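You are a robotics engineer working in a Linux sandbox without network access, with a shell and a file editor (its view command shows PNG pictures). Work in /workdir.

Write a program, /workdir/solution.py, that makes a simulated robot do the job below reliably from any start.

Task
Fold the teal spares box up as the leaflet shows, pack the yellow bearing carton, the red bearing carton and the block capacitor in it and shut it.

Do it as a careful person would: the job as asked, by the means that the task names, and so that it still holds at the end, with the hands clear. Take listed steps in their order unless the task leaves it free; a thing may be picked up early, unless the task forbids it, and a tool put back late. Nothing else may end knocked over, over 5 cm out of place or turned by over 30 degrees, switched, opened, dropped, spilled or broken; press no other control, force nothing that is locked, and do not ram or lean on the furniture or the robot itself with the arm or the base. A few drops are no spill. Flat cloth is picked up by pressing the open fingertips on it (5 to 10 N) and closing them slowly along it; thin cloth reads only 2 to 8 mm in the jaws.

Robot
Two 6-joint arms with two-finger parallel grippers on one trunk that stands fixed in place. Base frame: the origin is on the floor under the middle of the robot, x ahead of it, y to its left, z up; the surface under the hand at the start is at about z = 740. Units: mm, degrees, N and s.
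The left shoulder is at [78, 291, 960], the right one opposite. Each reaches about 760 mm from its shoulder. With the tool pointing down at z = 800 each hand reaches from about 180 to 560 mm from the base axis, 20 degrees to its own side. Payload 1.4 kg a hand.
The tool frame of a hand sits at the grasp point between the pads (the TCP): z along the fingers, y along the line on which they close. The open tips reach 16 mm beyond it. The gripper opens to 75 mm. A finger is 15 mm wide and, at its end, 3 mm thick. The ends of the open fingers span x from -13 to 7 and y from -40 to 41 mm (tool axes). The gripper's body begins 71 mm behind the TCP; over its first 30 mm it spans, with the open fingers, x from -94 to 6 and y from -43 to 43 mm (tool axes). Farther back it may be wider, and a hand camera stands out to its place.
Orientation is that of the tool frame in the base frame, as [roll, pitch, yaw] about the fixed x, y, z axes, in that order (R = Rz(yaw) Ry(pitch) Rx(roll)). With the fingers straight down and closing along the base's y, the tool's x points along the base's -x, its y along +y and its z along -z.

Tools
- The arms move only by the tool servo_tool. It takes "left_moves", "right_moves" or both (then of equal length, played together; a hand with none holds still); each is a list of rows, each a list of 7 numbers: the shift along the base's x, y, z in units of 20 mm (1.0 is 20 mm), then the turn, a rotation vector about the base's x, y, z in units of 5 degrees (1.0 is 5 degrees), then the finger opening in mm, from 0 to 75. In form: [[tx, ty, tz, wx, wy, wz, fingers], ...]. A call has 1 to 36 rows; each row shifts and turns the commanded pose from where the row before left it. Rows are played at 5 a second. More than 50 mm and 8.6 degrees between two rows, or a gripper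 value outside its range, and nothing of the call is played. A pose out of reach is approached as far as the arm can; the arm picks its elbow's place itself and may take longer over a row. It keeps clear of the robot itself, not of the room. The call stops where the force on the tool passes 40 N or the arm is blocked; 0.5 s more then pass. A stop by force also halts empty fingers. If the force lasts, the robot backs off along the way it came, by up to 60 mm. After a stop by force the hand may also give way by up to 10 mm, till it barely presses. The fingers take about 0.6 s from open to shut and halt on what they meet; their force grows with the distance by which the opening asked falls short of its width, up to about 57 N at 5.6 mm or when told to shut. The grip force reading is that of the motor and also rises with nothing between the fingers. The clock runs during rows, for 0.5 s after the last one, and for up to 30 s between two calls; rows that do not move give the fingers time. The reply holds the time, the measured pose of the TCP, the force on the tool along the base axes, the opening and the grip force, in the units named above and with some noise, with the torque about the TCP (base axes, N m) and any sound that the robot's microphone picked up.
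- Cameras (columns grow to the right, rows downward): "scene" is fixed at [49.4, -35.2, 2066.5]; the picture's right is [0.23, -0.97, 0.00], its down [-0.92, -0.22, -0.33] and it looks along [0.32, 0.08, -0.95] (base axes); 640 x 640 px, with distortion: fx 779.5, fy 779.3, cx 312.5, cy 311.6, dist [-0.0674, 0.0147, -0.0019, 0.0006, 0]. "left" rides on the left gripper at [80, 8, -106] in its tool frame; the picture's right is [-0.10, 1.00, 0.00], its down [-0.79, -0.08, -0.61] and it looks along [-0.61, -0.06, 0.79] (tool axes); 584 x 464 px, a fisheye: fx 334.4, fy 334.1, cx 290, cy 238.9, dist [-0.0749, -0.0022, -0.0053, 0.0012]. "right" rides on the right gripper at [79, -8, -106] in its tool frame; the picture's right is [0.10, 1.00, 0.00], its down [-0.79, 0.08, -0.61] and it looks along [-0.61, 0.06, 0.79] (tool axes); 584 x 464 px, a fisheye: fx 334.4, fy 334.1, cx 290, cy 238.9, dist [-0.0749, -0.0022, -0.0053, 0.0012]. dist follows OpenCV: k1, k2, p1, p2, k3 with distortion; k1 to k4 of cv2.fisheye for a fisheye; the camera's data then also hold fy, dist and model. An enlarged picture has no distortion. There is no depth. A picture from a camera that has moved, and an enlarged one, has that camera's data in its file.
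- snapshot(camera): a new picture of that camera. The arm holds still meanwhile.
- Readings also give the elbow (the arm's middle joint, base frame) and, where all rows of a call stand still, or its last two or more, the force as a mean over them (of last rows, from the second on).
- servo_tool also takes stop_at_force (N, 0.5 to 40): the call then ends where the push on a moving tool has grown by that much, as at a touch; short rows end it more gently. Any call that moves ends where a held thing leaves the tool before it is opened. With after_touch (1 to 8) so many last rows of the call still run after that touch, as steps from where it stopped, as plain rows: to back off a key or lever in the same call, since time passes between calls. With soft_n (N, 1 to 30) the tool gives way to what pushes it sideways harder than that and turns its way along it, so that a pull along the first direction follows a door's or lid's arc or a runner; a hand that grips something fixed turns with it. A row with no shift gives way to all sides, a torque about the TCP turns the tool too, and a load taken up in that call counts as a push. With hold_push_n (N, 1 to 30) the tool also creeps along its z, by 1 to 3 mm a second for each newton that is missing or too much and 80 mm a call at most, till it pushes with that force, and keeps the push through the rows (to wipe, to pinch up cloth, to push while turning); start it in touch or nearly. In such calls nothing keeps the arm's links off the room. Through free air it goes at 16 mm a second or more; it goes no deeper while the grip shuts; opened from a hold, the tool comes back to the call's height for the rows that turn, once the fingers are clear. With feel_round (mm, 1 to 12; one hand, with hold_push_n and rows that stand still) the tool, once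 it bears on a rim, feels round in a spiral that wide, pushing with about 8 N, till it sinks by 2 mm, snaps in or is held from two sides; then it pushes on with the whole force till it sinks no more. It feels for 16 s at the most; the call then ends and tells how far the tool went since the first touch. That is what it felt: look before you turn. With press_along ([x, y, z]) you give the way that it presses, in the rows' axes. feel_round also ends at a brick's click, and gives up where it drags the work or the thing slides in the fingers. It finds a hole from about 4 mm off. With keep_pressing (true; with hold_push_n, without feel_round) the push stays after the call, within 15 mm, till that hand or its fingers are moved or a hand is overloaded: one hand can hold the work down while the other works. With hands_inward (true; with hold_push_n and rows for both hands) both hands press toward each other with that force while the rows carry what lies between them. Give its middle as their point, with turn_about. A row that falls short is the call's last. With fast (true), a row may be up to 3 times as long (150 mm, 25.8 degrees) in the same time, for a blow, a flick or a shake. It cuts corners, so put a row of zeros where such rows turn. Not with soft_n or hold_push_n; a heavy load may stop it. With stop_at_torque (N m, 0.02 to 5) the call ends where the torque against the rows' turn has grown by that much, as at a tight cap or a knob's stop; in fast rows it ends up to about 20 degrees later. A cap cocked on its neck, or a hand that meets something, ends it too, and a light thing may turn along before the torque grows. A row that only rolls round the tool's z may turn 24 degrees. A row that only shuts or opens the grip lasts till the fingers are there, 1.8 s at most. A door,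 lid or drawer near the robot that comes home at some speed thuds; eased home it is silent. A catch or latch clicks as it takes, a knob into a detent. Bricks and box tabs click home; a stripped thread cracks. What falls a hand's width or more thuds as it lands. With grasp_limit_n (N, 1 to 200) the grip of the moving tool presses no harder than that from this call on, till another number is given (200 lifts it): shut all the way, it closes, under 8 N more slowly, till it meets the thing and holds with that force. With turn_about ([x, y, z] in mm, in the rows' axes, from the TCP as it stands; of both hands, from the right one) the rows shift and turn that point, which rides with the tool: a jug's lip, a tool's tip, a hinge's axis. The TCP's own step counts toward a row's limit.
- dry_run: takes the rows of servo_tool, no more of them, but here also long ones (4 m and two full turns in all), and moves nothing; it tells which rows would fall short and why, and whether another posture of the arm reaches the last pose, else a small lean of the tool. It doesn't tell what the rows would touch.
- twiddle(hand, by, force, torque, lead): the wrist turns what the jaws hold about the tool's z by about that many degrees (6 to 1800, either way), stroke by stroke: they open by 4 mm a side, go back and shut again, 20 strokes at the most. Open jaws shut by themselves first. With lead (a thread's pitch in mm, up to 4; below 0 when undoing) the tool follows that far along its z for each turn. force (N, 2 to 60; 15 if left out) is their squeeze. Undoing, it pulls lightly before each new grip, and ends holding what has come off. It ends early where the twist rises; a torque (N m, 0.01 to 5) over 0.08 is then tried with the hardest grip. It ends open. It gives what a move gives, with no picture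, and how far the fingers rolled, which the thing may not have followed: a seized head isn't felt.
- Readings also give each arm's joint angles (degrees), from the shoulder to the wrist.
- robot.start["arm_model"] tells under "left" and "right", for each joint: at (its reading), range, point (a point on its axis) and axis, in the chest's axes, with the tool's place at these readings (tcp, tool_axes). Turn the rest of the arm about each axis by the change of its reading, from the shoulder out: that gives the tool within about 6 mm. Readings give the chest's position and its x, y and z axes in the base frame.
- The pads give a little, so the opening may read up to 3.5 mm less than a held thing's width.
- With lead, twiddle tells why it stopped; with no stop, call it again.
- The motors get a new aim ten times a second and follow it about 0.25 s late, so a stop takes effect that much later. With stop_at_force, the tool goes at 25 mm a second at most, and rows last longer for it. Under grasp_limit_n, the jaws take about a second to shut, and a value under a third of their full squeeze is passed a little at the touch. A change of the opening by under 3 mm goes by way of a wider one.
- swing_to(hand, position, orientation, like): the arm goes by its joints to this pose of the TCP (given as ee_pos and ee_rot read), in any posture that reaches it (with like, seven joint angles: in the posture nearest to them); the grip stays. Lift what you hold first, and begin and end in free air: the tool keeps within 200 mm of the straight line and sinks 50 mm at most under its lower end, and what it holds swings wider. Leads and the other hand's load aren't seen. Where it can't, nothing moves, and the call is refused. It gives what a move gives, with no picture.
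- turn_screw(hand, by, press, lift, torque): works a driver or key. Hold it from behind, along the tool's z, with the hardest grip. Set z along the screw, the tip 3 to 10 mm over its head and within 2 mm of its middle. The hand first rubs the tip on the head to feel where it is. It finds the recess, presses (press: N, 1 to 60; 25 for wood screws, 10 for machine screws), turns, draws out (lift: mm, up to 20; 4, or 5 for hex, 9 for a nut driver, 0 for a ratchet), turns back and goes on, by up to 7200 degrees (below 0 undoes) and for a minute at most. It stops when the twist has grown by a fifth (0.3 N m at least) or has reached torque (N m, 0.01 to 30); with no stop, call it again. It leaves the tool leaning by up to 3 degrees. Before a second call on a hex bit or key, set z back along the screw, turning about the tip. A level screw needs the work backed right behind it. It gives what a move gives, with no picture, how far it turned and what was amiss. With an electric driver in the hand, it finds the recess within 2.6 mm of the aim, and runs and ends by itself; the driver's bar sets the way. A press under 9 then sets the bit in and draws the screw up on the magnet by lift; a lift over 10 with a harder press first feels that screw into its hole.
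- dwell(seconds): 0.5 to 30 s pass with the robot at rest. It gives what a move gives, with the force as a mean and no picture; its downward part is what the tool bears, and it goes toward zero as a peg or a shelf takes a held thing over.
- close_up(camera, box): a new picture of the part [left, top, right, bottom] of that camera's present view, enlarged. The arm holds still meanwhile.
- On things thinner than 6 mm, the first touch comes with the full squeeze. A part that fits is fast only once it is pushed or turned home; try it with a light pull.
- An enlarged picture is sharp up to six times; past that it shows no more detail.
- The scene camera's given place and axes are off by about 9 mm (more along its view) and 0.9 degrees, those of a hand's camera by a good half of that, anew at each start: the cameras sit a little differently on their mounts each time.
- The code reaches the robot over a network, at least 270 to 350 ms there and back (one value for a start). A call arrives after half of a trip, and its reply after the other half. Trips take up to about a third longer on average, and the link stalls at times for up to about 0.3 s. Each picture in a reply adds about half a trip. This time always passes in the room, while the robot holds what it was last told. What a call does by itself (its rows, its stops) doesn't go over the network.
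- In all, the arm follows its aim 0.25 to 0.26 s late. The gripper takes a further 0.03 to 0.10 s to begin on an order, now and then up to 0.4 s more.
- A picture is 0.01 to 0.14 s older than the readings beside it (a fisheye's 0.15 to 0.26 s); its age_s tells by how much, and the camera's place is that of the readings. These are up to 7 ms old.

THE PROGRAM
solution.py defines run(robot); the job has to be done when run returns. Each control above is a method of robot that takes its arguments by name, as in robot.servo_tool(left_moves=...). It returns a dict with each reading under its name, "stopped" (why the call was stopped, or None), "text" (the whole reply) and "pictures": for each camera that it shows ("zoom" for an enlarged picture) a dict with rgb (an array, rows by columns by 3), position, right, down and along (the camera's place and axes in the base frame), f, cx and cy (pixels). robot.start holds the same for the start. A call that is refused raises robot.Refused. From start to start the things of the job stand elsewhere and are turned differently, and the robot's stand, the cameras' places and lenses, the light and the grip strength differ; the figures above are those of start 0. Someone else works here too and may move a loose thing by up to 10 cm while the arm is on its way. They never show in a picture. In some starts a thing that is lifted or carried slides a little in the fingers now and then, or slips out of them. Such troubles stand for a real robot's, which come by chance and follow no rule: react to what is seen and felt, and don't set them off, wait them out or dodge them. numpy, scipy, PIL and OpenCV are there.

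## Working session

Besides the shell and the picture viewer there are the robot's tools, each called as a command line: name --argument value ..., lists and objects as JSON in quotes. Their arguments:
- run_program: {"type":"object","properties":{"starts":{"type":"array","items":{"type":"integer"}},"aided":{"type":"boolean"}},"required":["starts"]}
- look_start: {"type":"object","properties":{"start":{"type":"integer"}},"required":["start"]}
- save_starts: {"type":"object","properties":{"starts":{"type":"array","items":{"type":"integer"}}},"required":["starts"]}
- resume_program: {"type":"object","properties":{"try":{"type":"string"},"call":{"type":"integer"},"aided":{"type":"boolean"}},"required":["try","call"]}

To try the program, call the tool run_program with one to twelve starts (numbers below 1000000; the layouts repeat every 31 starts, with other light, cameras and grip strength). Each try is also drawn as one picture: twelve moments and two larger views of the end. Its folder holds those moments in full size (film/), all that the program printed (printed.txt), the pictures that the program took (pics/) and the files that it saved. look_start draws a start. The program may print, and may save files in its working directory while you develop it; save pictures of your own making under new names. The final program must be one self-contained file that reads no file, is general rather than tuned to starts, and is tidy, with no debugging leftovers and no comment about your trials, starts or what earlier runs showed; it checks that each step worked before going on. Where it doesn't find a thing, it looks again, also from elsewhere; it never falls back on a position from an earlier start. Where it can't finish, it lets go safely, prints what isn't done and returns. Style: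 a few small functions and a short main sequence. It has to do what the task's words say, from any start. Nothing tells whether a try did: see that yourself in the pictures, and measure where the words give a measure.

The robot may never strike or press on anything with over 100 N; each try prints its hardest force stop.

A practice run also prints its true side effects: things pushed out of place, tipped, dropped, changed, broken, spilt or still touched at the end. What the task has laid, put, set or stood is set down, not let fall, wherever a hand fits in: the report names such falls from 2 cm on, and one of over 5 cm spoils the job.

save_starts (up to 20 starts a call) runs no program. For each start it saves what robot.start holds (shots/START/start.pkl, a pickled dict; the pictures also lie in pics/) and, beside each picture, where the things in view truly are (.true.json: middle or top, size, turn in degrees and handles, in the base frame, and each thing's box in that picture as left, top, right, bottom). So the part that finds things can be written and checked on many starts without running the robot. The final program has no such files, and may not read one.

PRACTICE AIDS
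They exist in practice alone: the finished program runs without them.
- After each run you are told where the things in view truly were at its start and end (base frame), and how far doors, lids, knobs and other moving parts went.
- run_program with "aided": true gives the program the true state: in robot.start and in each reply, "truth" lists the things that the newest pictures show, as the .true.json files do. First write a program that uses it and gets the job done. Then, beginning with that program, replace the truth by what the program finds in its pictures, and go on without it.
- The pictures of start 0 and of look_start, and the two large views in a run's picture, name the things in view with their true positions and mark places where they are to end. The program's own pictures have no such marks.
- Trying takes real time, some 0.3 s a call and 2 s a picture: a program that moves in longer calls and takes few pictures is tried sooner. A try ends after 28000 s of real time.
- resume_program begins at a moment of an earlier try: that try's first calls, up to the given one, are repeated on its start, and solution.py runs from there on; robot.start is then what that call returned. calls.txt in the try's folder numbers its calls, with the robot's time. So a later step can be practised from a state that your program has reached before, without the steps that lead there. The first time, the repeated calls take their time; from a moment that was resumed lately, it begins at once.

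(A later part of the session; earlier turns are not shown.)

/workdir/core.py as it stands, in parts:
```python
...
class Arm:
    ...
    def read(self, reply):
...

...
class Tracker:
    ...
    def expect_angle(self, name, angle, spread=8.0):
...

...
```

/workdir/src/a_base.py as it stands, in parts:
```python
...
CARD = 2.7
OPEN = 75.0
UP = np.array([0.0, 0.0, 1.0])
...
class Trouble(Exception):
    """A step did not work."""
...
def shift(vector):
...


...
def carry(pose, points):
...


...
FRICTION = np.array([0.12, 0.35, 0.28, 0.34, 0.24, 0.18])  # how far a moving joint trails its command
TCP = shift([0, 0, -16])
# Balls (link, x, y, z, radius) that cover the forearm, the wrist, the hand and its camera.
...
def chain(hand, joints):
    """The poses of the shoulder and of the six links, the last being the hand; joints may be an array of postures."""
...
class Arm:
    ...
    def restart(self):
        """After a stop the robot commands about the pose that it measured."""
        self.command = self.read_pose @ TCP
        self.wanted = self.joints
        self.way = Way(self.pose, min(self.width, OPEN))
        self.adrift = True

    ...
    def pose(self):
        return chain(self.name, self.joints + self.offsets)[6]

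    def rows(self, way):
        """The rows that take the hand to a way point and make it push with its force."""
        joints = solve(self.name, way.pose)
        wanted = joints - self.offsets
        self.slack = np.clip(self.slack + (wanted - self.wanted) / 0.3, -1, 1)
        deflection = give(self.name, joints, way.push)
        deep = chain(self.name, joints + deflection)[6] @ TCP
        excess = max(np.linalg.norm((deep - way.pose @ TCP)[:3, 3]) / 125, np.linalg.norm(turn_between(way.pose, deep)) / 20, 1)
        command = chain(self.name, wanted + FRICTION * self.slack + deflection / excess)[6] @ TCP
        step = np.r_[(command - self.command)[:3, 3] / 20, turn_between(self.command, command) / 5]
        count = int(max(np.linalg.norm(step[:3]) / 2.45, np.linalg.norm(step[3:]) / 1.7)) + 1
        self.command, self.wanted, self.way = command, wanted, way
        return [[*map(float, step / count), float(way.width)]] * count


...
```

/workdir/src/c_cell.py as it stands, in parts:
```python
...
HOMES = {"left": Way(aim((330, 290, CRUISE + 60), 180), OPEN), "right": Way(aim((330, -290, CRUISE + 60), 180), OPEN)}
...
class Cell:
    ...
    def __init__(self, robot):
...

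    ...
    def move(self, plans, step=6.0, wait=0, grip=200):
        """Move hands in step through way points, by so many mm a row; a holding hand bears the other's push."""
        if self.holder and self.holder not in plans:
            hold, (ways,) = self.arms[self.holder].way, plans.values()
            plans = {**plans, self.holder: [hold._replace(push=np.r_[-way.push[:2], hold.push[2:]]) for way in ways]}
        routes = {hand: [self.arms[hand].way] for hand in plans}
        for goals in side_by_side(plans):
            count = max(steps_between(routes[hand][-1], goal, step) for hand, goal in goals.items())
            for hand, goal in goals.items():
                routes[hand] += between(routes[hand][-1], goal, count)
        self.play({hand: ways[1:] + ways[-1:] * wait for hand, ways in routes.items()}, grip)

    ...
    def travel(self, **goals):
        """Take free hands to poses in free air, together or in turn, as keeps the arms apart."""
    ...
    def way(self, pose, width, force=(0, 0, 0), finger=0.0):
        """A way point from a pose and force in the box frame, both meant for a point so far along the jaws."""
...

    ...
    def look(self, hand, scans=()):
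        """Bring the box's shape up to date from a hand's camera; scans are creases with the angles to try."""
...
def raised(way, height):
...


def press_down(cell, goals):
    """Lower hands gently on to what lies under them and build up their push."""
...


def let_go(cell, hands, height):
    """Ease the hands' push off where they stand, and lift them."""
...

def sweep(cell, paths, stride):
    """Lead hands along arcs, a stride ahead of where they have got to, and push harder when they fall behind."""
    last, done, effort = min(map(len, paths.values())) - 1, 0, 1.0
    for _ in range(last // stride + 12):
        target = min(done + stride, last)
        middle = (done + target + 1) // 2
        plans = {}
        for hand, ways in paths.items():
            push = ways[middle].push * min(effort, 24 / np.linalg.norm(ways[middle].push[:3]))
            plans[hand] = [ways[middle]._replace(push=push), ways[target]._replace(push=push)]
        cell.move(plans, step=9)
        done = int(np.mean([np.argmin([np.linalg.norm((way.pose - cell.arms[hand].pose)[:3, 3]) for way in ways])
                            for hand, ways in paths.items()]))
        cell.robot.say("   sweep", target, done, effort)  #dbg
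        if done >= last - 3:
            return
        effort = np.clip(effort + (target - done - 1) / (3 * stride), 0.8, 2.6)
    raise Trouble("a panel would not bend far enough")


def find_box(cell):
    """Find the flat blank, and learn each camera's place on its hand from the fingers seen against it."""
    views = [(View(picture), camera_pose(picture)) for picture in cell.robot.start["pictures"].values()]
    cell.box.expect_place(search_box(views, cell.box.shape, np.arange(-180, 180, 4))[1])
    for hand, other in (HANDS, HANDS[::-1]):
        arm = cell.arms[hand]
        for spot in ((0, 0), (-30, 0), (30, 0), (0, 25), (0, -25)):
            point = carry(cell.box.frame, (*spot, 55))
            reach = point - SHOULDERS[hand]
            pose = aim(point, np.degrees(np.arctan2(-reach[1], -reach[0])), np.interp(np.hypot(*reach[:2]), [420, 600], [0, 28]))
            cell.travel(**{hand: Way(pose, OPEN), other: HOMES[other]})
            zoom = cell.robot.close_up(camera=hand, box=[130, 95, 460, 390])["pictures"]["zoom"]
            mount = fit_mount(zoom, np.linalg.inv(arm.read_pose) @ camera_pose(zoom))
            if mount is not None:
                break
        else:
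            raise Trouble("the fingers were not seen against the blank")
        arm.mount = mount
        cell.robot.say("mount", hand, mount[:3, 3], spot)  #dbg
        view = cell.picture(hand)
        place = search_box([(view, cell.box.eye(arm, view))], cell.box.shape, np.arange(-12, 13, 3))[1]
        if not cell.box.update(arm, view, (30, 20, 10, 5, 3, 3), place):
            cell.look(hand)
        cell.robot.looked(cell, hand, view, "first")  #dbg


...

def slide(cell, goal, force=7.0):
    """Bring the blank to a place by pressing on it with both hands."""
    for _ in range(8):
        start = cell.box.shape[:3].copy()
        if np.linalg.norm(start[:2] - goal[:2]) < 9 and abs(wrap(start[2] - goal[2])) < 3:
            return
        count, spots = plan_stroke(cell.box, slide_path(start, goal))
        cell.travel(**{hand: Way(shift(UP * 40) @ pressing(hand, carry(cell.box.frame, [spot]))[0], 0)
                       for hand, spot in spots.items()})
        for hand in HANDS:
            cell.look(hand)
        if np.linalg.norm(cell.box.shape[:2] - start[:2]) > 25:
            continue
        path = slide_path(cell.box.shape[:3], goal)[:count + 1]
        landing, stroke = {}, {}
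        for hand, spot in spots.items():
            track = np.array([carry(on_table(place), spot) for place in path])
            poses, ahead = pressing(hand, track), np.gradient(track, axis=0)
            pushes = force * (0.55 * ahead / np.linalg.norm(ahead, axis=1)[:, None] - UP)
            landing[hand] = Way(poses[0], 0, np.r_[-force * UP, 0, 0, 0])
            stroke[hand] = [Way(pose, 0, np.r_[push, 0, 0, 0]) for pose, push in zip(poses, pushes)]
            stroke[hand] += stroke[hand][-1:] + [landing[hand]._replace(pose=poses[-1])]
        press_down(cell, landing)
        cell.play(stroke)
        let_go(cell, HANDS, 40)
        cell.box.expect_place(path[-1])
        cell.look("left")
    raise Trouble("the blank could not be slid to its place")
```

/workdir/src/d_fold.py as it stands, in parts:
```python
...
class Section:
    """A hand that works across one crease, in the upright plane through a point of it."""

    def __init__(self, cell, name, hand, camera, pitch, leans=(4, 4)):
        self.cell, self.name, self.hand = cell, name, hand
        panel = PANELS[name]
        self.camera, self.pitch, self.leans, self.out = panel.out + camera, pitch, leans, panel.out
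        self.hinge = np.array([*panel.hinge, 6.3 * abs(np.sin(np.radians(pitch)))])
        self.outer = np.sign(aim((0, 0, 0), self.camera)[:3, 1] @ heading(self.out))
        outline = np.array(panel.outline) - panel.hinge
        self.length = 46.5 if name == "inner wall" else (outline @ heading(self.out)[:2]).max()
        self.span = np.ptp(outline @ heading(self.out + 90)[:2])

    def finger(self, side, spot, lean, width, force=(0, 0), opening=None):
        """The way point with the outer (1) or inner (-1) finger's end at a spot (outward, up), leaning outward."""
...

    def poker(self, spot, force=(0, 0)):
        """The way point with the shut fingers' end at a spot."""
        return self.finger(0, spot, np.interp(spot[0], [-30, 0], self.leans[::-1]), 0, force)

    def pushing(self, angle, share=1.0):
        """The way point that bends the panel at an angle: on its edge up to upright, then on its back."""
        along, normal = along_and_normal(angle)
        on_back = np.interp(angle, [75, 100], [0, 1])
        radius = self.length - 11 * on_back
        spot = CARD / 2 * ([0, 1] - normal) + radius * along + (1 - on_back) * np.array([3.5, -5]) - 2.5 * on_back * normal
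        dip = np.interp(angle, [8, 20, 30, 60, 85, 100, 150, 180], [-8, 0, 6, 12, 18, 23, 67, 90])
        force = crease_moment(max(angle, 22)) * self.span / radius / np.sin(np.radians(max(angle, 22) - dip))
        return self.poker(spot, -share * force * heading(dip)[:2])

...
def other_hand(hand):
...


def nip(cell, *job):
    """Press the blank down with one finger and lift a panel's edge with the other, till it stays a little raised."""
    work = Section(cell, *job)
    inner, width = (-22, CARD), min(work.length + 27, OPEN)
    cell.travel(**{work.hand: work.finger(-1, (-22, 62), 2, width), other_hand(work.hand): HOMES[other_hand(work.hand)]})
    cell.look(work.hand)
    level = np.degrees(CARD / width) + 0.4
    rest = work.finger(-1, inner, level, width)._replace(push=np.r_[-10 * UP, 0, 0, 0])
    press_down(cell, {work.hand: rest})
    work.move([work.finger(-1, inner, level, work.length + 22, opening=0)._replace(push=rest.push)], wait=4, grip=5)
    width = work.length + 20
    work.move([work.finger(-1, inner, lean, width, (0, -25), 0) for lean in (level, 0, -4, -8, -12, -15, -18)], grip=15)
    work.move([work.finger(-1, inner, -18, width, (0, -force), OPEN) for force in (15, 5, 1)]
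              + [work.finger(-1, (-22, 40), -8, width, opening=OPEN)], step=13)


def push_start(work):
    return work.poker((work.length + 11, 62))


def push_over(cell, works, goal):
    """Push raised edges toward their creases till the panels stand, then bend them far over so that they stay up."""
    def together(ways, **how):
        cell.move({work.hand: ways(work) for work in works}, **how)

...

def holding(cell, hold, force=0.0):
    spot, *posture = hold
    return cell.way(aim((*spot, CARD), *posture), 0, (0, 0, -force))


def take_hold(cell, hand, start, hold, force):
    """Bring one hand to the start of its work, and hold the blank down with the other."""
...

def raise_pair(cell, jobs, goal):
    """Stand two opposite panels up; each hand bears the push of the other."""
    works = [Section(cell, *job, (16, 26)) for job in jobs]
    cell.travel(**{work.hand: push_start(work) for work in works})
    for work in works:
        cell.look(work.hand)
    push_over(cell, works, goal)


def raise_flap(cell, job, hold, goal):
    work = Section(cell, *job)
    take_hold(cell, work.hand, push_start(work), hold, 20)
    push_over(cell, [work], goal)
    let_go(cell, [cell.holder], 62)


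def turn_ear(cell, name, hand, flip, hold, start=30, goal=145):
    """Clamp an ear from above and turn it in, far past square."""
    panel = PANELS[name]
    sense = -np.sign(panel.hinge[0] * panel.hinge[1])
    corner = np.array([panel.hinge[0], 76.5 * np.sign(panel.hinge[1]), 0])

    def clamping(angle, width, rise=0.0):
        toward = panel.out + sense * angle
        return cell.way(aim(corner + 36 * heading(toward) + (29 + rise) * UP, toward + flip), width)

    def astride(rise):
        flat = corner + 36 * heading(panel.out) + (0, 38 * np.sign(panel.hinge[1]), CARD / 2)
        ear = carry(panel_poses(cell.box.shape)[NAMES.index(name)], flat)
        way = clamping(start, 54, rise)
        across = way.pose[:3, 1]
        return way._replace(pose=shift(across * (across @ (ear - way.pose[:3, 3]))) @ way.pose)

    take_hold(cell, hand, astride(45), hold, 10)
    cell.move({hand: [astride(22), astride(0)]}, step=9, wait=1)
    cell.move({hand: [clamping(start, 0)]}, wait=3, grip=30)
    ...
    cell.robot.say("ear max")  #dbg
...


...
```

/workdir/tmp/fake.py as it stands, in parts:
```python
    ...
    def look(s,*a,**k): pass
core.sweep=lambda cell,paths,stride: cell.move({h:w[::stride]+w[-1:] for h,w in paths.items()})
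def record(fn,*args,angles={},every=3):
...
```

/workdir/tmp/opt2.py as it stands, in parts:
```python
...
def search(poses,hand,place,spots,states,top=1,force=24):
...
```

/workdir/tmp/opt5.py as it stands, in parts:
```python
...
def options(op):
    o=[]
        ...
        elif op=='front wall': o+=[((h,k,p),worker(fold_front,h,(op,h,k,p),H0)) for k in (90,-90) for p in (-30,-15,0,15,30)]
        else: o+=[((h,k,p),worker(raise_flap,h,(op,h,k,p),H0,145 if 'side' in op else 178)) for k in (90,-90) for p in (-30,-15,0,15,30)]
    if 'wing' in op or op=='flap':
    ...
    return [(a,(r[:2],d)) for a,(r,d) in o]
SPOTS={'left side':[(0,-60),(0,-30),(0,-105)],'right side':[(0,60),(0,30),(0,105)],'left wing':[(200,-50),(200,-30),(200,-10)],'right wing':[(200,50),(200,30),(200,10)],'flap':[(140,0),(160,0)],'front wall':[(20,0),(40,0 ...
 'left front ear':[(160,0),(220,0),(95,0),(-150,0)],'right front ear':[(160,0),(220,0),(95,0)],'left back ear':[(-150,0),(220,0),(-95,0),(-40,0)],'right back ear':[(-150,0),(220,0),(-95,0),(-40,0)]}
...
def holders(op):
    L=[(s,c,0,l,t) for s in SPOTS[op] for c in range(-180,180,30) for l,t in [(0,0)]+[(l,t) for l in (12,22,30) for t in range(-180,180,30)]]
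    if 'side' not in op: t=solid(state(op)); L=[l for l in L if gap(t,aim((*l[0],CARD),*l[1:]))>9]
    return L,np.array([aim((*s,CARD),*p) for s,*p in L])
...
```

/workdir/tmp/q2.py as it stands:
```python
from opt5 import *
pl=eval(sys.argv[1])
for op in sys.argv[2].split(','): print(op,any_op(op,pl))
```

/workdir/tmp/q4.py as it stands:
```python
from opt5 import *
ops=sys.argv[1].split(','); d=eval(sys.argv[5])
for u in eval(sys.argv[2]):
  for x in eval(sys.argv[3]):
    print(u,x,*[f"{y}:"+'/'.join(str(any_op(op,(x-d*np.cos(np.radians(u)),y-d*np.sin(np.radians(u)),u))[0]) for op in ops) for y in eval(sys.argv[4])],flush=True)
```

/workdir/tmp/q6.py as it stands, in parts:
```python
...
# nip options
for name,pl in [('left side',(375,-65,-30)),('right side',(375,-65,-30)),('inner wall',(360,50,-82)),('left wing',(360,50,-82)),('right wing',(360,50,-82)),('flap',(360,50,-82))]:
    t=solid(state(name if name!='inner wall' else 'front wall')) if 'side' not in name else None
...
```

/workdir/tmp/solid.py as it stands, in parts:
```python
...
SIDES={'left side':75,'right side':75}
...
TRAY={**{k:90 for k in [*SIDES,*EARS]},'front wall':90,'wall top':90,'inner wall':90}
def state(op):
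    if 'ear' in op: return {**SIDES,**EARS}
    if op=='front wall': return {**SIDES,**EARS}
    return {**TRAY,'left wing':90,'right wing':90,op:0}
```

```bash
cd /workdir && cat > sh.py <<'E'
#!/usr/bin/env python3
"""sh.py run_start from [to] [-l]: compact view of out.txt"""
import sys,re
L=open(f'runs/{sys.argv[1]}/out.txt').read().splitlines(); a=[x for x in sys.argv[2:] if x[0]!='-']
def at(k): 
    if k.isdigit(): return next((i for i,l in enumerate(L) if l.split()[:1] and l.split()[0].isdigit() and int(l.split()[0])>=int(k)),len(L))
    return next((i for i,l in enumerate(L) if l.endswith('===== '+k)),len(L))
i=at(a[0]) if a else 0; j=at(a[1])+1 if len(a)>1 else len(L); prev={}; out=[]
for l in L[i:j]:
    if re.search(r'look [lr]  |film',l) and '-l' not in sys.argv: continue
    if l.startswith(' '):
        continue
    if 'sweep' in l and out: out[-1]+=' S'+'/'.join(l.split()[3:]); continue
    l=re.sub(r' \d+s +\.?','',l,1); l=l.replace('-0 ','0 ').replace('-0]','0]').replace(' w0','')
    if 'look' not in l:
        def same(m):
            k,v=m.group(1),m.group(2)
            if prev.get(k)==v: return ''
            prev[k]=v; return m.group(0)
        l=re.sub(r' (\w+)=(-?\d+)',same,l); l=re.sub(r' (box)(\(.*?\))',same,l)
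        l=re.sub(r' ([lr])(\[[^]]*\] e\[[^]]*\])',same,l)
    out.append(re.sub(' +',' ',l)[:230])
print('\n'.join(out))
E
chmod +x sh.py; ./sh.py 023_start22 A; echo; ./sh.py 023_start53 A;
```

```text
56===== A
57 l[1 91 60] e[1 -1 -1] w75 r[86 -220 145] e[1 2 0] w75 box(378,-63,1,-34,t0) 
59 l[2 92 8] e[2 0 -3] w75 
60 l[2 91 1] e[2 -1 -1] w75 F[0 0 -10] box(378,-63,0,-34,t0) 
61 l[2 91 1] e[2 1 -1] w64 F[0 0 -10] box(378,-62,0,-34,t0) 
62 l[1 88 9] e[1 1 -5] w59 F[0 0 -25] ls=27 
63 l[-1 88 45] e[-1 0 -1] w75 box(377,-63,1,-34,t0) ls=8 
64 r[-1 -92 61] e[-1 0 0] w75 l[-225 265 144] e[3 -1 -1] w75 
66 r[-1 -90 10] e[-1 2 0] w75 
67 r[0 -92 0] e[0 0 -1] w75 F[0 0 -10] 
68 r[0 -94 -1] e[0 -4 -2] w64 F[0 0 -10] box(376,-64,0,-34,t0) 
69 r[0 -92 11] e[0 -5 -2] w60 F[0 0 -25] box(377,-64,0,-34,t0) rs=27 
70 r[0 -89 45] e[0 -1 0] w75 box(377,-63,1,-34,t0) rs=8 
71 l[2 135 63] e[2 0 -1] r[0 -134 64] e[0 2 0] 
74 l[1 134 11] e[1 -1 0] r[-1 -135 10] e[-1 1 -1] 
75 l[1 134 1] e[1 -1 -1] F[0 0 -2] r[-1 -135 1] e[-1 1 0] F[0 0 -2] 
76 l[0 118 14] e[0 -7 0] F[0 -13 0] r[5 -118 17] e[5 8 4] F[0 13 0] box(379,-63,0,-33,t0) ls=22 rs=26 
77 l[0 112 25] e[0 -10 3] F[0 -14 -1] r[5 -110 29] e[5 12 7] F[0 14 -1] box(379,-63,0,-32,t0) ls=38 rs=42  S11/24/1.0
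78 l[-3 107 30] e[-3 -2 -7] F[0 -6 -1] r[4 -102 40] e[4 6 4] F[0 6 -1] box(375,-66,1,-31,t0) ls=43 rs=65  S35/37/0.8
79 l[-3 99 35] e[-3 0 -7] F[0 -5 -1] r[4 -95 45] e[4 4 3] F[0 5 -1] box(370,-72,3,-31,t2) rs=85  S48/48/0.8
80 l[-6 87 37] e[-6 1 -7] F[0 -4 -1] r[1 -87 42] e[1 -1 -1] F[0 4 -1] box(361,-82,4,-31,t3) rs=115 ls=41  S59/58/0.8
81 l[-8 60 35] e[-8 -15 -5] F[0 -3 -1] r[7 -62 41] e[7 13 1] F[0 3 -1] box(349,-107,1,-29,t0) ls=20 rs=66  S69/83/0.8
82 l[-12 40 22] e[-12 -13 -9] F[0 -2 -3] r[5 -47 30] e[5 6 -2] F[0 2 -3] rs=65  S94/99/0.8
83 l[1 102 70] e[1 0 -2] r[1 -102 74] e[1 0 2] 
85look l lost 82 72 [380.9 -57.2 -33.3] off [1.7 0.6 -0.7 2.3 -0.2 1.7] ls=76 rs=76
85look l lost again 87 80 [352.0 -116.0 -27.3] off [1.7 0.6 -0.7 2.3 -0.2 1.7] ls=76 rs=76
85EXC ~~^^
core.Trouble: the box does not show as expected


56===== A
57 l[1 94 62] e[1 2 0] w75 r[82 -219 145] e[1 2 0] w75 box(376,-65,1,-33,t0) 
59 l[-1 92 9] e[-1 0 -2] w75 
60 l[-1 92 1] e[-1 0 -1] w75 F[0 0 -10] box(376,-65,0,-33,t0) 
61 l[-1 92 1] e[-1 3 -1] w62 F[0 0 -10] box(377,-64,0,-33,t0) 
62 l[-2 84 7] e[-2 -3 -7] w44 F[0 0 -25] 
63 l[-3 89 46] e[-3 1 0] w75 box(376,-65,0,-33,t0) 
64 r[-1 -92 62] e[-1 0 1] w75 l[-226 273 144] e[-2 2 -1] w75 
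66 r[-2 -92 11] e[-2 0 1] w75 
67 r[-1 -94 2] e[-1 -2 0] w75 F[0 0 -10] 
68 r[-2 -92 2] e[-2 -2 0] w68 F[0 0 -10] box(375,-66,0,-33,t0) 
69 r[-3 -90 14] e[-3 -3 1] w64 F[0 0 -25] rs=30 
70 r[-1 -86 43] e[-1 2 -2] w75 rs=9 
71 l[1 135 64] e[1 -1 0] r[-1 -135 65] e[-1 0 1] 
74 l[0 135 10] e[0 -1 -1] r[-1 -136 11] e[-1 0 0] 
75 l[0 136 0] e[0 0 -1] F[0 0 -2] r[-2 -137 3] e[-2 -2 1] F[0 0 -2] 
76 l[-7 120 9] e[-7 -6 -4] F[0 -13 0] r[4 -118 18] e[4 7 5] F[0 13 0] box(374,-63,1,-30,t1) rs=26 ls=6 
77 l[-10 117 12] e[-10 -4 -9] F[0 -14 -1] r[4 -114 26] e[4 8 5] F[0 14 -1] box(373,-63,1,-29,t0) rs=37 ls=11  S11/11/1.0
78 l[-12 61 27] e[-12 -55 -2] F[0 -11 -1] r[19 -74 45] e[19 43 16] F[0 11 -1] box(388,-45,1,-31,t0) rs=16  S22/78/1.0
79 l[-9 45 28] e[-9 -12 -6] F[0 -3 -2] r[5 -47 33] e[5 9 -1] F[0 3 -2]  S89/98/0.8
80 l[0 103 71] e[0 2 -1] r[-2 -99 72] e[-2 2 0] 
82look l lost 11 125 [384.0 -52.8 -32.5] off [2.1 1.0 -1.5 2.7 -1.1 1.7] ls=76 rs=76
82===== sides
83 l[-150 44 41] e[0 -1 -1] r[169 0 41] e[-1 0 -2] 
84look l lost 81 54 [406.8 -27.5 -31.9] off [2.2 1.0 -1.5 2.6 -1.3 1.9] ls=36 rs=98
84look l lost again 86 40 [380.0 -52.0 -34.9] off [2.2 1.0 -1.5 2.6 -1.3 1.9] ls=36 rs=98
84EXC Traceback (most recent call last):
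core.Trouble: the box does not show as expected
/workdir/./sh.py:14: DeprecationWarning: 'count' is passed as positional argument
  l=re.sub(r' \d+s +\.?','',l,1); l=l.replace('-0 ','0 ').replace('-0]','0]').replace(' w0','')
/workdir/./sh.py:14: DeprecationWarning: 'count' is passed as positional argument
  l=re.sub(r' \d+s +\.?','',l,1); l=l.replace('-0 ','0 ').replace('-0]','0]').replace(' w0','')
```

```bash
cd /workdir && ./sh.py 023_start82 B
```

```text
32===== B
33 r[201 82 61] e[1 -1 0] w67 l[-242 -12 144] e[1 -1 -1] w75 box(364,61,1,-82,t0) 
35 r[201 82 10] e[1 -2 0] w67 
36 r[202 81 0] e[2 -2 -1] w67 F[0 0 -10] 
37 r[201 83 0] e[1 2 -1] w56 F[0 0 -10] 
38 r[201 73 3] e[1 -5 -9] w39 F[0 0 -25] llw=10 
39 r[200 81 45] e[0 2 1] w75 
40 r[200 123 66] e[0 0 1] l[200 -30 66] e[0 0 1] 
42 l[200 -31 12] e[0 -1 0] 
43 l[195 -33 -1] e[-5 -3 -3] F[0 0 -20] 
45 r[199 121 11] e[-1 -2 -1] l[196 -33 0] e[-5 -3 -3] F[0 0 -20] 
46 r[201 121 4] e[1 -1 1] F[0 0 -2] F[0 0 -20] 
47 r[198 108 14] e[-2 -5 3] F[0 -14 0] l[195 -24 0] e[-6 5 -2] F[0 14 -20] llw=25 
48 r[198 102 19] e[-2 -9 0] F[0 -15 -1] l[195 -11 1] e[-6 18 -2] F[0 15 -20] box(363,61,1,-83,t0) llw=30  S11/18/1.0
49 r[199 102 23] e[-1 -1 -6] F[0 -8 -1] l[195 -15 0] e[-6 15 -3] F[0 8 -20] llw=34  S29/24/0.8
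50 r[199 99 26] e[-1 0 -5] F[0 -8 -1] l[195 -15 0] e[-6 15 -2] F[0 8 -20] llw=40  S35/30/0.9
51 r[200 97 29] e[0 1 -4] F[0 -7 -1] F[0 7 -20] llw=46  S41/36/1.0
52 r[199 92 33] e[-1 0 -2] F[0 -7 -2] F[0 7 -20] llw=54  S47/46/1.2
53 r[200 83 38] e[0 1 1] F[0 -6 -2] l[195 -15 0] e[-6 14 -3] F[0 6 -20] llw=70  S57/56/1.2
54 r[199 72 40] e[-1 -1 5] F[0 -5 -2] F[0 5 -20] llw=87  S67/66/1.2
55 r[199 51 30] e[-1 -15 -3] F[0 -6 -3] F[0 6 -20] llw=127  S77/95/1.2
56 r[200 56 20] e[0 8 0] F[0 -2 -4] l[195 -19 -1] e[-6 11 -3] F[0 2 -20] llw=131  S106/99/0.8
57 r[200 57 18] e[0 10 0] F[0 -2 -5] F[0 2 -20] llw=133  S110/101/1.0
58 r[200 58 15] e[0 12 -1] F[0 -2 -6] l[195 -18 -1] e[-6 11 -3] F[0 2 -20]  S112/104/1.2
59 r[202 58 15] e[2 13 0] F[0 -2 -7] l[195 -19 -1] e[-6 10 -3] F[0 2 -20]  S115/105/1.4
60 r[202 59 11] e[2 15 -2] F[0 -2 -8] l[195 -18 -1] e[-6 11 -3] F[0 2 -20] llw=136  S116/110/1.7
61 r[202 60 11] e[2 16 -1] F[0 -2 -9] l[195 -19 0] e[-6 11 -3] F[0 2 -20] llw=134  S118/109/1.9
62 r[202 62 9] e[2 18 -3] F[0 -2 -10] l[195 -19 -1] e[-6 11 -3] F[0 2 -20] llw=129  S118/111/2.1
63 r[203 66 7] e[3 21 -5] F[0 -2 -11] l[196 -19 -1] e[-5 10 -4] F[0 2 -20] llw=112  S118/115/2.3
64 r[201 97 73] e[1 0 0] l[194 -22 -2] e[-7 8 -5] F[0 0 -20] llw=79 
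65 l[193 -21 62] e[-2 1 -3] 
67===== left_wing
68 l[-244 -16 144] e[0 -3 -1] w74 
69 r[199 -82 63] e[-1 1 2] w67 
71 r[201 -83 11] e[1 0 0] w67 
72 r[201 -84 2] e[1 -1 0] w67 F[0 0 -10] 
73 r[201 -85 2] e[1 -4 0] w59 F[0 0 -10] box(363,61,1,-84,t0) 
74 r[203 -86 10] e[3 -8 -2] w48 F[0 0 -25] rlw=31 
75 r[200 -81 43] e[0 -1 -1] w75 box(363,62,1,-83,t0) rlw=11 
76 r[199 -122 64] e[-1 1 -1] l[199 29 62] e[-1 -1 -3] 
78 l[200 28 11] e[0 -2 -1] 
79 l[195 26 -2] e[-5 -4 -4] F[0 0 -20] 
81 r[200 -123 13] e[0 0 1] l[196 26 -1] e[-4 -4 -4] F[0 0 -20] 
82 r[200 -124 5] e[0 -2 2] F[0 0 -2] F[0 0 -20] 
83 r[202 -111 15] e[2 3 3] F[0 14 0] l[199 20 1] e[-1 -9 -2] F[0 -14 -20] box(364,62,1,-83,t0) rlw=22 
84 r[202 -106 22] e[2 4 4] F[0 15 -1] F[0 -15 -20] rlw=35  S11/19/1.0
85 r[201 -103 29] e[1 -1 0] F[0 7 -1] l[198 21 0] e[-3 -8 -3] F[0 -7 -20] rlw=48  S30/29/0.8
86 r[202 -96 34] e[2 0 0] F[0 6 -1] l[198 22 0] e[-3 -7 -3] F[0 -6 -20] rlw=60  S40/41/0.8
87 r[202 -85 39] e[2 3 1] F[0 5 -1] l[197 22 -1] e[-3 -8 -4] F[0 -5 -20] rlw=78  S52/55/0.8
88 r[201 -69 36] e[1 5 1] F[0 4 -1] l[196 22 -1] e[-4 -7 -4] F[0 -4 -20] rlw=103  S66/72/0.8
89 r[200 -62 31] e[0 -1 0] F[0 4 -2] F[0 -4 -20] rlw=118  S83/82/0.8
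90 r[200 -56 27] e[0 -2 0] F[0 3 -3] l[197 23 -1] e[-3 -7 -3] F[0 -3 -20] rlw=133  S93/91/0.8
91 r[200 -52 22] e[0 -2 -1] F[0 2 -4] l[197 24 0] e[-3 -6 -3] F[0 -2 -20] rlw=146  S102/101/0.8
92 r[201 -48 15] e[1 -3 -2] F[0 1 -4] l[197 23 -1] e[-4 -6 -4] F[0 -1 -20] rlw=163  S112/112/0.8
93 r[201 -48 11] e[1 -4 -1] F[0 1 -4] l[197 25 0] e[-3 -5 -3] F[0 -1 -20] rlw=171  S118/118/0.8
94 r[201 -97 75] e[1 0 2] l[196 25 0] e[-4 -4 -3] F[0 0 -20] rlw=93 
95 l[197 25 62] e[0 0 -3] 
97===== right_wing
98 r[266 0 62] e[1 0 1] w67 l[-247 -14 143] e[-4 -2 -2] w74 
100 r[266 0 10] e[2 0 -1] w67 
101 r[267 -1 2] e[2 -1 0] w67 F[0 0 -10] 
102 r[264 -1 2] e[2 -1 0] w60 F[0 0 -10] box(364,60,1,-83,t0) 
103 r[254 -2 8] e[-5 -2 -5] w43 F[0 0 -25] box(364,59,1,-83,t0) 
104 r[261 -1 46] e[1 -1 2] w75 
105 r[304 0 62] e[0 0 0] l[138 0 65] e[-2 0 0] 
107 l[139 0 10] e[-1 0 -2] 
108 l[133 -2 -1] e[-7 -2 -3] F[0 0 -20] box(364,59,0,-83,t0) 
110 r[304 3 8] e[0 3 -1] l[132 -3 -2] e[-7 -3 -5] F[0 0 -20] box(364,59,1,-83,t0) 
111 r[304 2 1] e[0 2 1] F[0 0 -2] F[0 0 -20] 
112 r[234 0 19] e[-60 0 10] F[-15 0 0] l[178 -13 4] e[39 -13 1] F[15 0 -20] box(363,48,1,-84,t0) 
113 r[221 -1 26] e[-70 -1 10] F[-17 0 -1] l[198 -24 5] e[59 -25 2] F[17 0 -20] box(362,34,1,-85,t0)  S11/103/1.0
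114 r[220 0 7] e[-6 0 -5] F[-1 0 -4] l[199 -16 11] e[60 -16 9] F[1 0 -20] box(363,39,1,-85,t0) stopped in row 9 (left hand): the arm was blocked (hand on something outside); the commanded pose is now the measured one 
114EXC ~^^^^^^^^^^^^^^^^^^^^^^^^^^^^^^^^^^^^^^^^^^^^^^^^^^^^^^^^^^^^^^^^^^^^^^^^^^^^^^^^^^^^^^^^^^^^^^^^^^^^^^^^^^^
core.Trouble: a move was stopped: stopped in row 9 (left hand): the arm was blocked (hand on something outside); the commanded pose is now the measured one
/workdir/./sh.py:14: DeprecationWarning: 'count' is passed as positional argument
  l=re.sub(r' \d+s +\.?','',l,1); l=l.replace('-0 ','0 ').replace('-0]','0]').replace(' w0','')
```

```bash
cd /workdir && sed -i "s/'',l,1)/'',l,count=1)/" sh.py && ./sh.py 023_start22 find A | grep -v "4[0-9]\] e\|1[0-9]\] e"; ./sh.py 023_start82 40 46 -l; cd tmp; sed -i "s/raise_flap,h,(op,h,k,p),H0,145 if 'side' in op else 178/raise_flap,h,(op,h,k,p),H0,145 if 'side' in op else 175/; s/'left side':\[(0,-60),(0,-30),(0,-105)\],'right side':\[(0,60),(0,30),(0,105)\]/'left side':[(0,-50),(0,-30),(0,-10)],'right side':[(0,50),(0,30),(0,10)]/; s/if 'side' not in op: t=solid/t=solid/" opt5.py; python3 - <<'E'
s=open('solid.py').read()
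s=s.replace("def state(op):\n","def state(op):\n    if 'side' in op: return {**SIDES,op:0}\n")
open('solid.py','w').write(s)
E
(python3 q4.py "left side,right side" "(-15,-30,-45)" "(350,380,410)" "(-100,-60,-20,20)" 0 > o1.txt & python3 q4.py "left side,right side" "(-60,-82,-100)" "(360,385,410)" "(-60,0,50,100)" 0 > o2.txt; wait); cat o1.txt o2.txt
```

```text
8===== find
13 l[-46 -2 3] e[-1 -2 0] F[0 0 -7] r[171 -2 3] e[1 -2 0] F[0 0 -7] 
14 l[-12 -148 4] e[0 8 2] F[0 0 -7] r[162 -36 3] e[-1 -5 1] F[0 0 -7] box(414,-26,0,-53,t0) 
16look l lost 51 98 [375.0 -65.0 -30.0] off [1.7 -0.3 0.6 1.9 0.0 0.7] 
21 l[-45 2 3] e[0 2 0] F[0 0 -7] r[225 -2 3] e[0 -2 0] F[0 0 -7] box(414,-26,0,-53,t0) 
22 l[-26 -82 5] e[3 -5 2] F[0 0 -7] r[220 23 4] e[-2 -1 2] F[0 0 -7] box(393,-43,0,-41,t0) 
29 l[-45 0 2] e[0 0 0] F[0 0 -7] r[224 1 3] e[-1 1 0] F[0 0 -7] box(393,-43,0,-41,t0) 
30 l[-41 -35 3] e[0 7 0] F[0 0 -7] r[223 5 4] e[-2 1 1] F[0 0 -7] box(384,-52,0,-37,t0) 
37 l[-45 0 2] e[0 0 0] F[0 0 -7] r[223 1 3] e[-2 1 1] F[0 0 -7] box(384,-52,0,-37,t0) 
38 l[-39 -24 3] e[3 4 0] F[0 0 -7] r[226 -1 3] e[-1 -1 0] F[0 0 -7] box(381,-61,0,-35,t0) 
45 l[-45 1 3] e[0 1 0] F[0 0 -7] r[223 -1 3] e[-2 -1 1] F[0 0 -7] box(381,-61,0,-35,t0) 
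46 l[-46 -8 3] e[0 9 0] F[0 0 -7] r[221 1 3] e[-2 -1 1] F[0 0 -7] box(378,-63,0,-34,t0) 
53 l[-44 2 2] e[1 2 -1] F[0 0 -7] r[222 0 4] e[-3 0 1] F[0 0 -7] box(378,-63,0,-34,t0) 
54 l[-45 -3 2] e[1 10 0] F[0 0 -7] r[222 0 4] e[-2 -2 1] F[0 0 -7] 
56===== A
40 r[200 123 66] e[0 0 1] l[200 -30 66] e[0 0 1] box(364,61,1,-82,t0) llw=10 
41look l 98 0 [363.5 46.2 -84.6] off [-1.5 0.9 -1.3 -0.4 0.1 0.5] 
42 l[200 -31 12] e[0 -1 0] 
43 l[195 -33 -1] e[-5 -3 -3] F[0 0 -20] 
44look r 120 0 [363.0 47.1 -84.6] off [-2.7 -0.3 0.5 3.6 -1.0 -2.7] 
45 r[199 121 11] e[-1 -2 -1] l[196 -33 0] e[-5 -3 -3] F[0 0 -20] 
46 r[201 121 4] e[1 -1 1] F[0 0 -2] F[0 0 -20] 
-15 350 -100:18/20 -60:20/20 -20:20/22 20:17/20
-15 380 -100:17/22 -60:19/24 -20:20/27 20:20/27
-15 410 -100:16/22 -60:17/27 -20:18/30 20:19/29
-30 350 -100:17/28 -60:12/28 -20:10/28 20:11/29
-30 380 -100:17/28 -60:17/30 -20:19/30 20:24/30
-30 410 -100:16/27 -60:15/27 -20:12/30 20:15/30
-45 350 -100:9/30 -60:8/30 -20:9/29 20:13/29
-45 380 -100:12/29 -60:12/30 -20:13/30 20:13/30
-45 410 -100:18/28 -60:14/30 -20:13/30 20:9/30
-60 360 -60:12/30 0:14/30 50:13/28 100:7/14
-60 385 -60:5/30 0:5/30 50:6/30 100:7/19
-60 410 -60:-8/30 0:-8/30 50:-8/30 100:-8/24
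-82 360 -60:16/-1 0:11/-1 50:12/-1 100:17/-1
-82 385 -60:24/7 0:7/3 50:-1/-1 100:1/-1
-82 410 -60:-10/8 0:-27/8 50:-28/8 100:-30/7
-100 360 -60:12/-2 0:10/-2 50:6/-1 100:7/6
-100 385 -60:11/-2 0:-1/1 50:-1/9 100:-11/23
-100 410 -60:8/9 0:-21/8 50:-34/10 100:-40/23
```

```bash
cd /workdir
python3 - <<'E'
p='src/a_base.py'; s=open(p).read()
s=s.replace('''TCP = shift([0, 0, -16])''','''FLEX = 0.065  # the share of a joint's give that its reading misses
TCP = shift([0, 0, -16])''')
s=s.replace('''        self.wanted = self.joints
        self.way''','''        self.wanted, self.flex = self.joints, 0.0
        self.way''')
s=s.replace("return chain(self.name, self.joints + self.offsets)[6]","return chain(self.name, self.joints + self.offsets - self.flex)[6]")
s=s.replace("self.command, self.wanted, self.way = command, wanted, way","self.command, self.wanted, self.way, self.flex = command, wanted, way, FLEX * deflection / excess")
open(p,'w').write(s)
p='src/c_cell.py'; s=open(p).read()
s=s.replace("np.r_[-way.push[:2], hold.push[2:]]","np.r_[-way.push[:2] / 2, hold.push[2:]]")
s=s.replace("a holding hand bears the other's push","a holding hand leans against the other's push")
a=s.index("def sweep"); b=s.index("def find_box")
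s=s[:a]+'''def sweep(cell, hand, ways, stride):
    """Lead a hand along an arc, a stride ahead of where it has got to, and push harder when it falls behind."""
    last, done, effort = len(ways) - 1, 0, 1.0
    for _ in range(last // stride + 12):
        target = min(done + stride, last)
        middle = ways[(done + target + 1) // 2]
        push = middle.push * min(effort, 22 / np.linalg.norm(middle.push[:3]))
        cell.move({hand: [middle._replace(push=push), ways[target]._replace(push=push)]}, step=9)
        done = np.argmin([np.linalg.norm((way.pose - cell.arms[hand].pose)[:3, 3]) for way in ways])
        cell.robot.say("   sweep", target, done, effort)  #dbg
        if done >= last - 3:
            return
        effort = np.clip(effort + (target - done - 1) / (3 * stride), 0.8, 2.6)
    raise Trouble("a panel would not bend far enough")


'''+s[b:]
s=s.replace("def slide(cell, goal, force=7.0)","def slide(cell, goal, force=10.0)")
open(p,'w').write(s)
p='src/d_fold.py'; s=open(p).read()
s=s.replace("def __init__(self, cell, name, hand, camera, pitch, leans=(4, 4)):","def __init__(self, cell, name, hand, camera, pitch=0):")
s=s.replace("self.camera, self.pitch, self.leans, self.out = panel.out + camera, pitch, leans, panel.out","self.camera, self.pitch, self.out = panel.out + camera, pitch, panel.out")
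s=s.replace("np.interp(spot[0], [-30, 0], self.leans[::-1])","4")
s=s.replace("[8, 20, 30, 60, 85, 100, 150, 180], [-8, 0, 6, 12, 18, 23, 67, 90]","[8, 20, 30, 60, 100, 180], [-8, 0, 6, 10, 14, 85]")
a=s.index("def nip("); b=s.index("def holding")
s=s[:a]+'''def nip(cell, *job):
    """Press the blank down with one finger and lift a panel's edge with the other, till it stays a little raised."""
    work = Section(cell, *job)
    arm, inner, width = cell.arms[work.hand], (-22, CARD), min(work.length + 27, OPEN)
    level = np.degrees(CARD / width) + 0.8
    for _ in range(4):
        cell.travel(**{work.hand: work.finger(-1, (-22, 62), 2, width), other_hand(work.hand): HOMES[other_hand(work.hand)]})
        cell.look(work.hand)
        rest = work.finger(-1, inner, level, width)._replace(push=np.r_[-10 * UP, 0, 0, 0])
        press_down(cell, {work.hand: rest})
        work.move([work.finger(-1, inner, level, work.length + 22, opening=0)._replace(push=rest.push)], wait=4, grip=7)
        firm = work.finger(-1, inner, level, work.length + 21, (0, -21), 0)
        work.move([firm._replace(push=firm.push + [0, 0, -4, 0, 0, 0])]
                  + [work.finger(-1, inner, lean, work.length + 20, (0, -25), 0) for lean in (-4, -11, -18)], grip=15)
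        outer = carry(np.linalg.inv(cell.box.frame) @ arm.pose, (0, work.outer * arm.width / 2, 0)) - work.hinge
        work.move([work.finger(-1, inner, -18, work.length + 20, (0, -force), OPEN) for force in (15, 5, 1)]
                  + [work.finger(-1, (-22, 40), -8, work.length + 20, opening=OPEN)], step=13)
        cell.robot.say("nipped", np.linalg.norm(outer) - work.length)  #dbg
        if np.linalg.norm(outer) > work.length - 9:
            return
    raise Trouble(f"the edge of the {work.name} could not be lifted")


'''+s[b:]
a=s.index("def raise_pair"); b=s.index("def turn_ear")
s=s[:a]+'''def raise_flap(cell, job, hold, goal):
    """Push a raised edge toward its crease till the panel stands, then bend it far over so that it stays up."""
    work = Section(cell, *job)
    take_hold(cell, work.hand, work.poker((work.length + 11, 62)), hold, 20)
    press_down(cell, {work.hand: work.poker((work.length + 11, 0), (0, -2))})
    work.move([work.poker((work.length + 3, 0.5), (-force, -1.5)) for force in (0.5, 3, 6)]
              + [work.pushing(angle) for angle in (8, 8, 12, 16, 20)], step=3)
    sweep(cell, work.hand, [work.pushing(angle) for angle in np.r_[20:70, 70:goal + 1:1.5]], 11)
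    work.move([work.pushing(angle, 0.3) for angle in np.linspace(goal, 100, 6)]
              + [work.pushing(100, 0), work.poker((22, 40)), work.poker((25, 70))], step=11)
    cell.box.expect_angle(work.name, 0.61 * goal - 12, 5)
    let_go(cell, [cell.holder], 62)


'''+s[b:]
import re
s=re.sub(r"sweep\(cell, \{work.hand: (\[.*?\])\}, (\d+)\)",r"sweep(cell, work.hand, \1, \2)",s,flags=re.S)
open(p,'w').write(s)
s=open('tmp/fake.py').read()
s=s.replace("core.sweep=lambda cell,paths,stride: cell.move({h:w[::stride]+w[-1:] for h,w in paths.items()})","core.sweep=lambda cell,h,w,stride: cell.move({h:w[::stride]+w[-1:]})")
open('tmp/fake.py','w').write(s)
E
./build.py; grep -n "sweep(" src/d_fold.py | cut -c1-120; cd tmp; for p in "(380,-40,-25)" "(385,-30,-30)" "(375,-60,-15)"; do python3 q2.py $p "left side,right side"; done; sed -i "s/(375,-65,-30)/(382,-40,-27)/g" q6.py; python3 q6.py | head -5
```

```text
100:    sweep(cell, work.hand, [work.pushing(angle) for angle in np.r_[20:70, 70:goal + 1:1.5]], 11)
161:        sweep(cell, work.hand, [lifting(work, 1, 100, angle, 18, 28, np.interp(angle, [4, 70], [6, 16])) for angle i
169:        sweep(cell, work.hand, [lifting(work, -1, 100, angle, np.interp(angle, [40, 80], [24, 20]), np.interp(angle,
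172:    sweep(cell, work.hand, [rolling(work, angle) for angle in range(0, 151)], 18)
196:    sweep(cell, work.hand, [lifting(work, 1, 181, angle, 18, 60, np.interp(angle, [0, 25, 70], [1, 6, 18])) for angl
201:    sweep(cell, work.hand, [closing(angle) for angle in range(20, 93)], 10)
left side (16, ('left', 90, 15), ((0, -30), -180, 0, 22, -60), [49, 112, 70, 40, 23])
right side (27, ('right', -90, -15), ((0, 50), -150, 0, 22, -180), [33, 93, 93, 40, 35])
left side (20, ('left', 90, 0), ((0, -50), 0, 0, 12, -120), [19, 142, 24, 23, 30])
right side (30, ('right', -90, -30), ((0, 30), -120, 0, 22, -180), [22, 124, 56, 40, 41])
left side (19, ('left', 90, 15), ((0, -30), -180, 0, 22, -60), [50, 92, 104, 40, 26])
right side (24, ('right', -90, -15), ((0, 50), -150, 0, 22, -180), [28, 109, 82, 40, 32])Traceback (most recent call last):
  File "/workdir/tmp/q6.py", line 9, in <module>
    rec=record(nip,name,h,k,p,every=3); i=HANDS.index(h); s=single(h,postures(rec,pl,i))
  File "/workdir/tmp/fake.py", line 25, in record
    c=Fake(angles); fn(c,*args); b=c.both[::every]+c.both[-1:]; record.w=np.array([[w.width for w in x] for x in b])
                    ~~^^^^^^^^^
  File "/workdir/core.py", line 897, in nip
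    raise Trouble(f"the edge of the {work.name} could not be lifted")
core.Trouble: the edge of the left side could not be lifted
```

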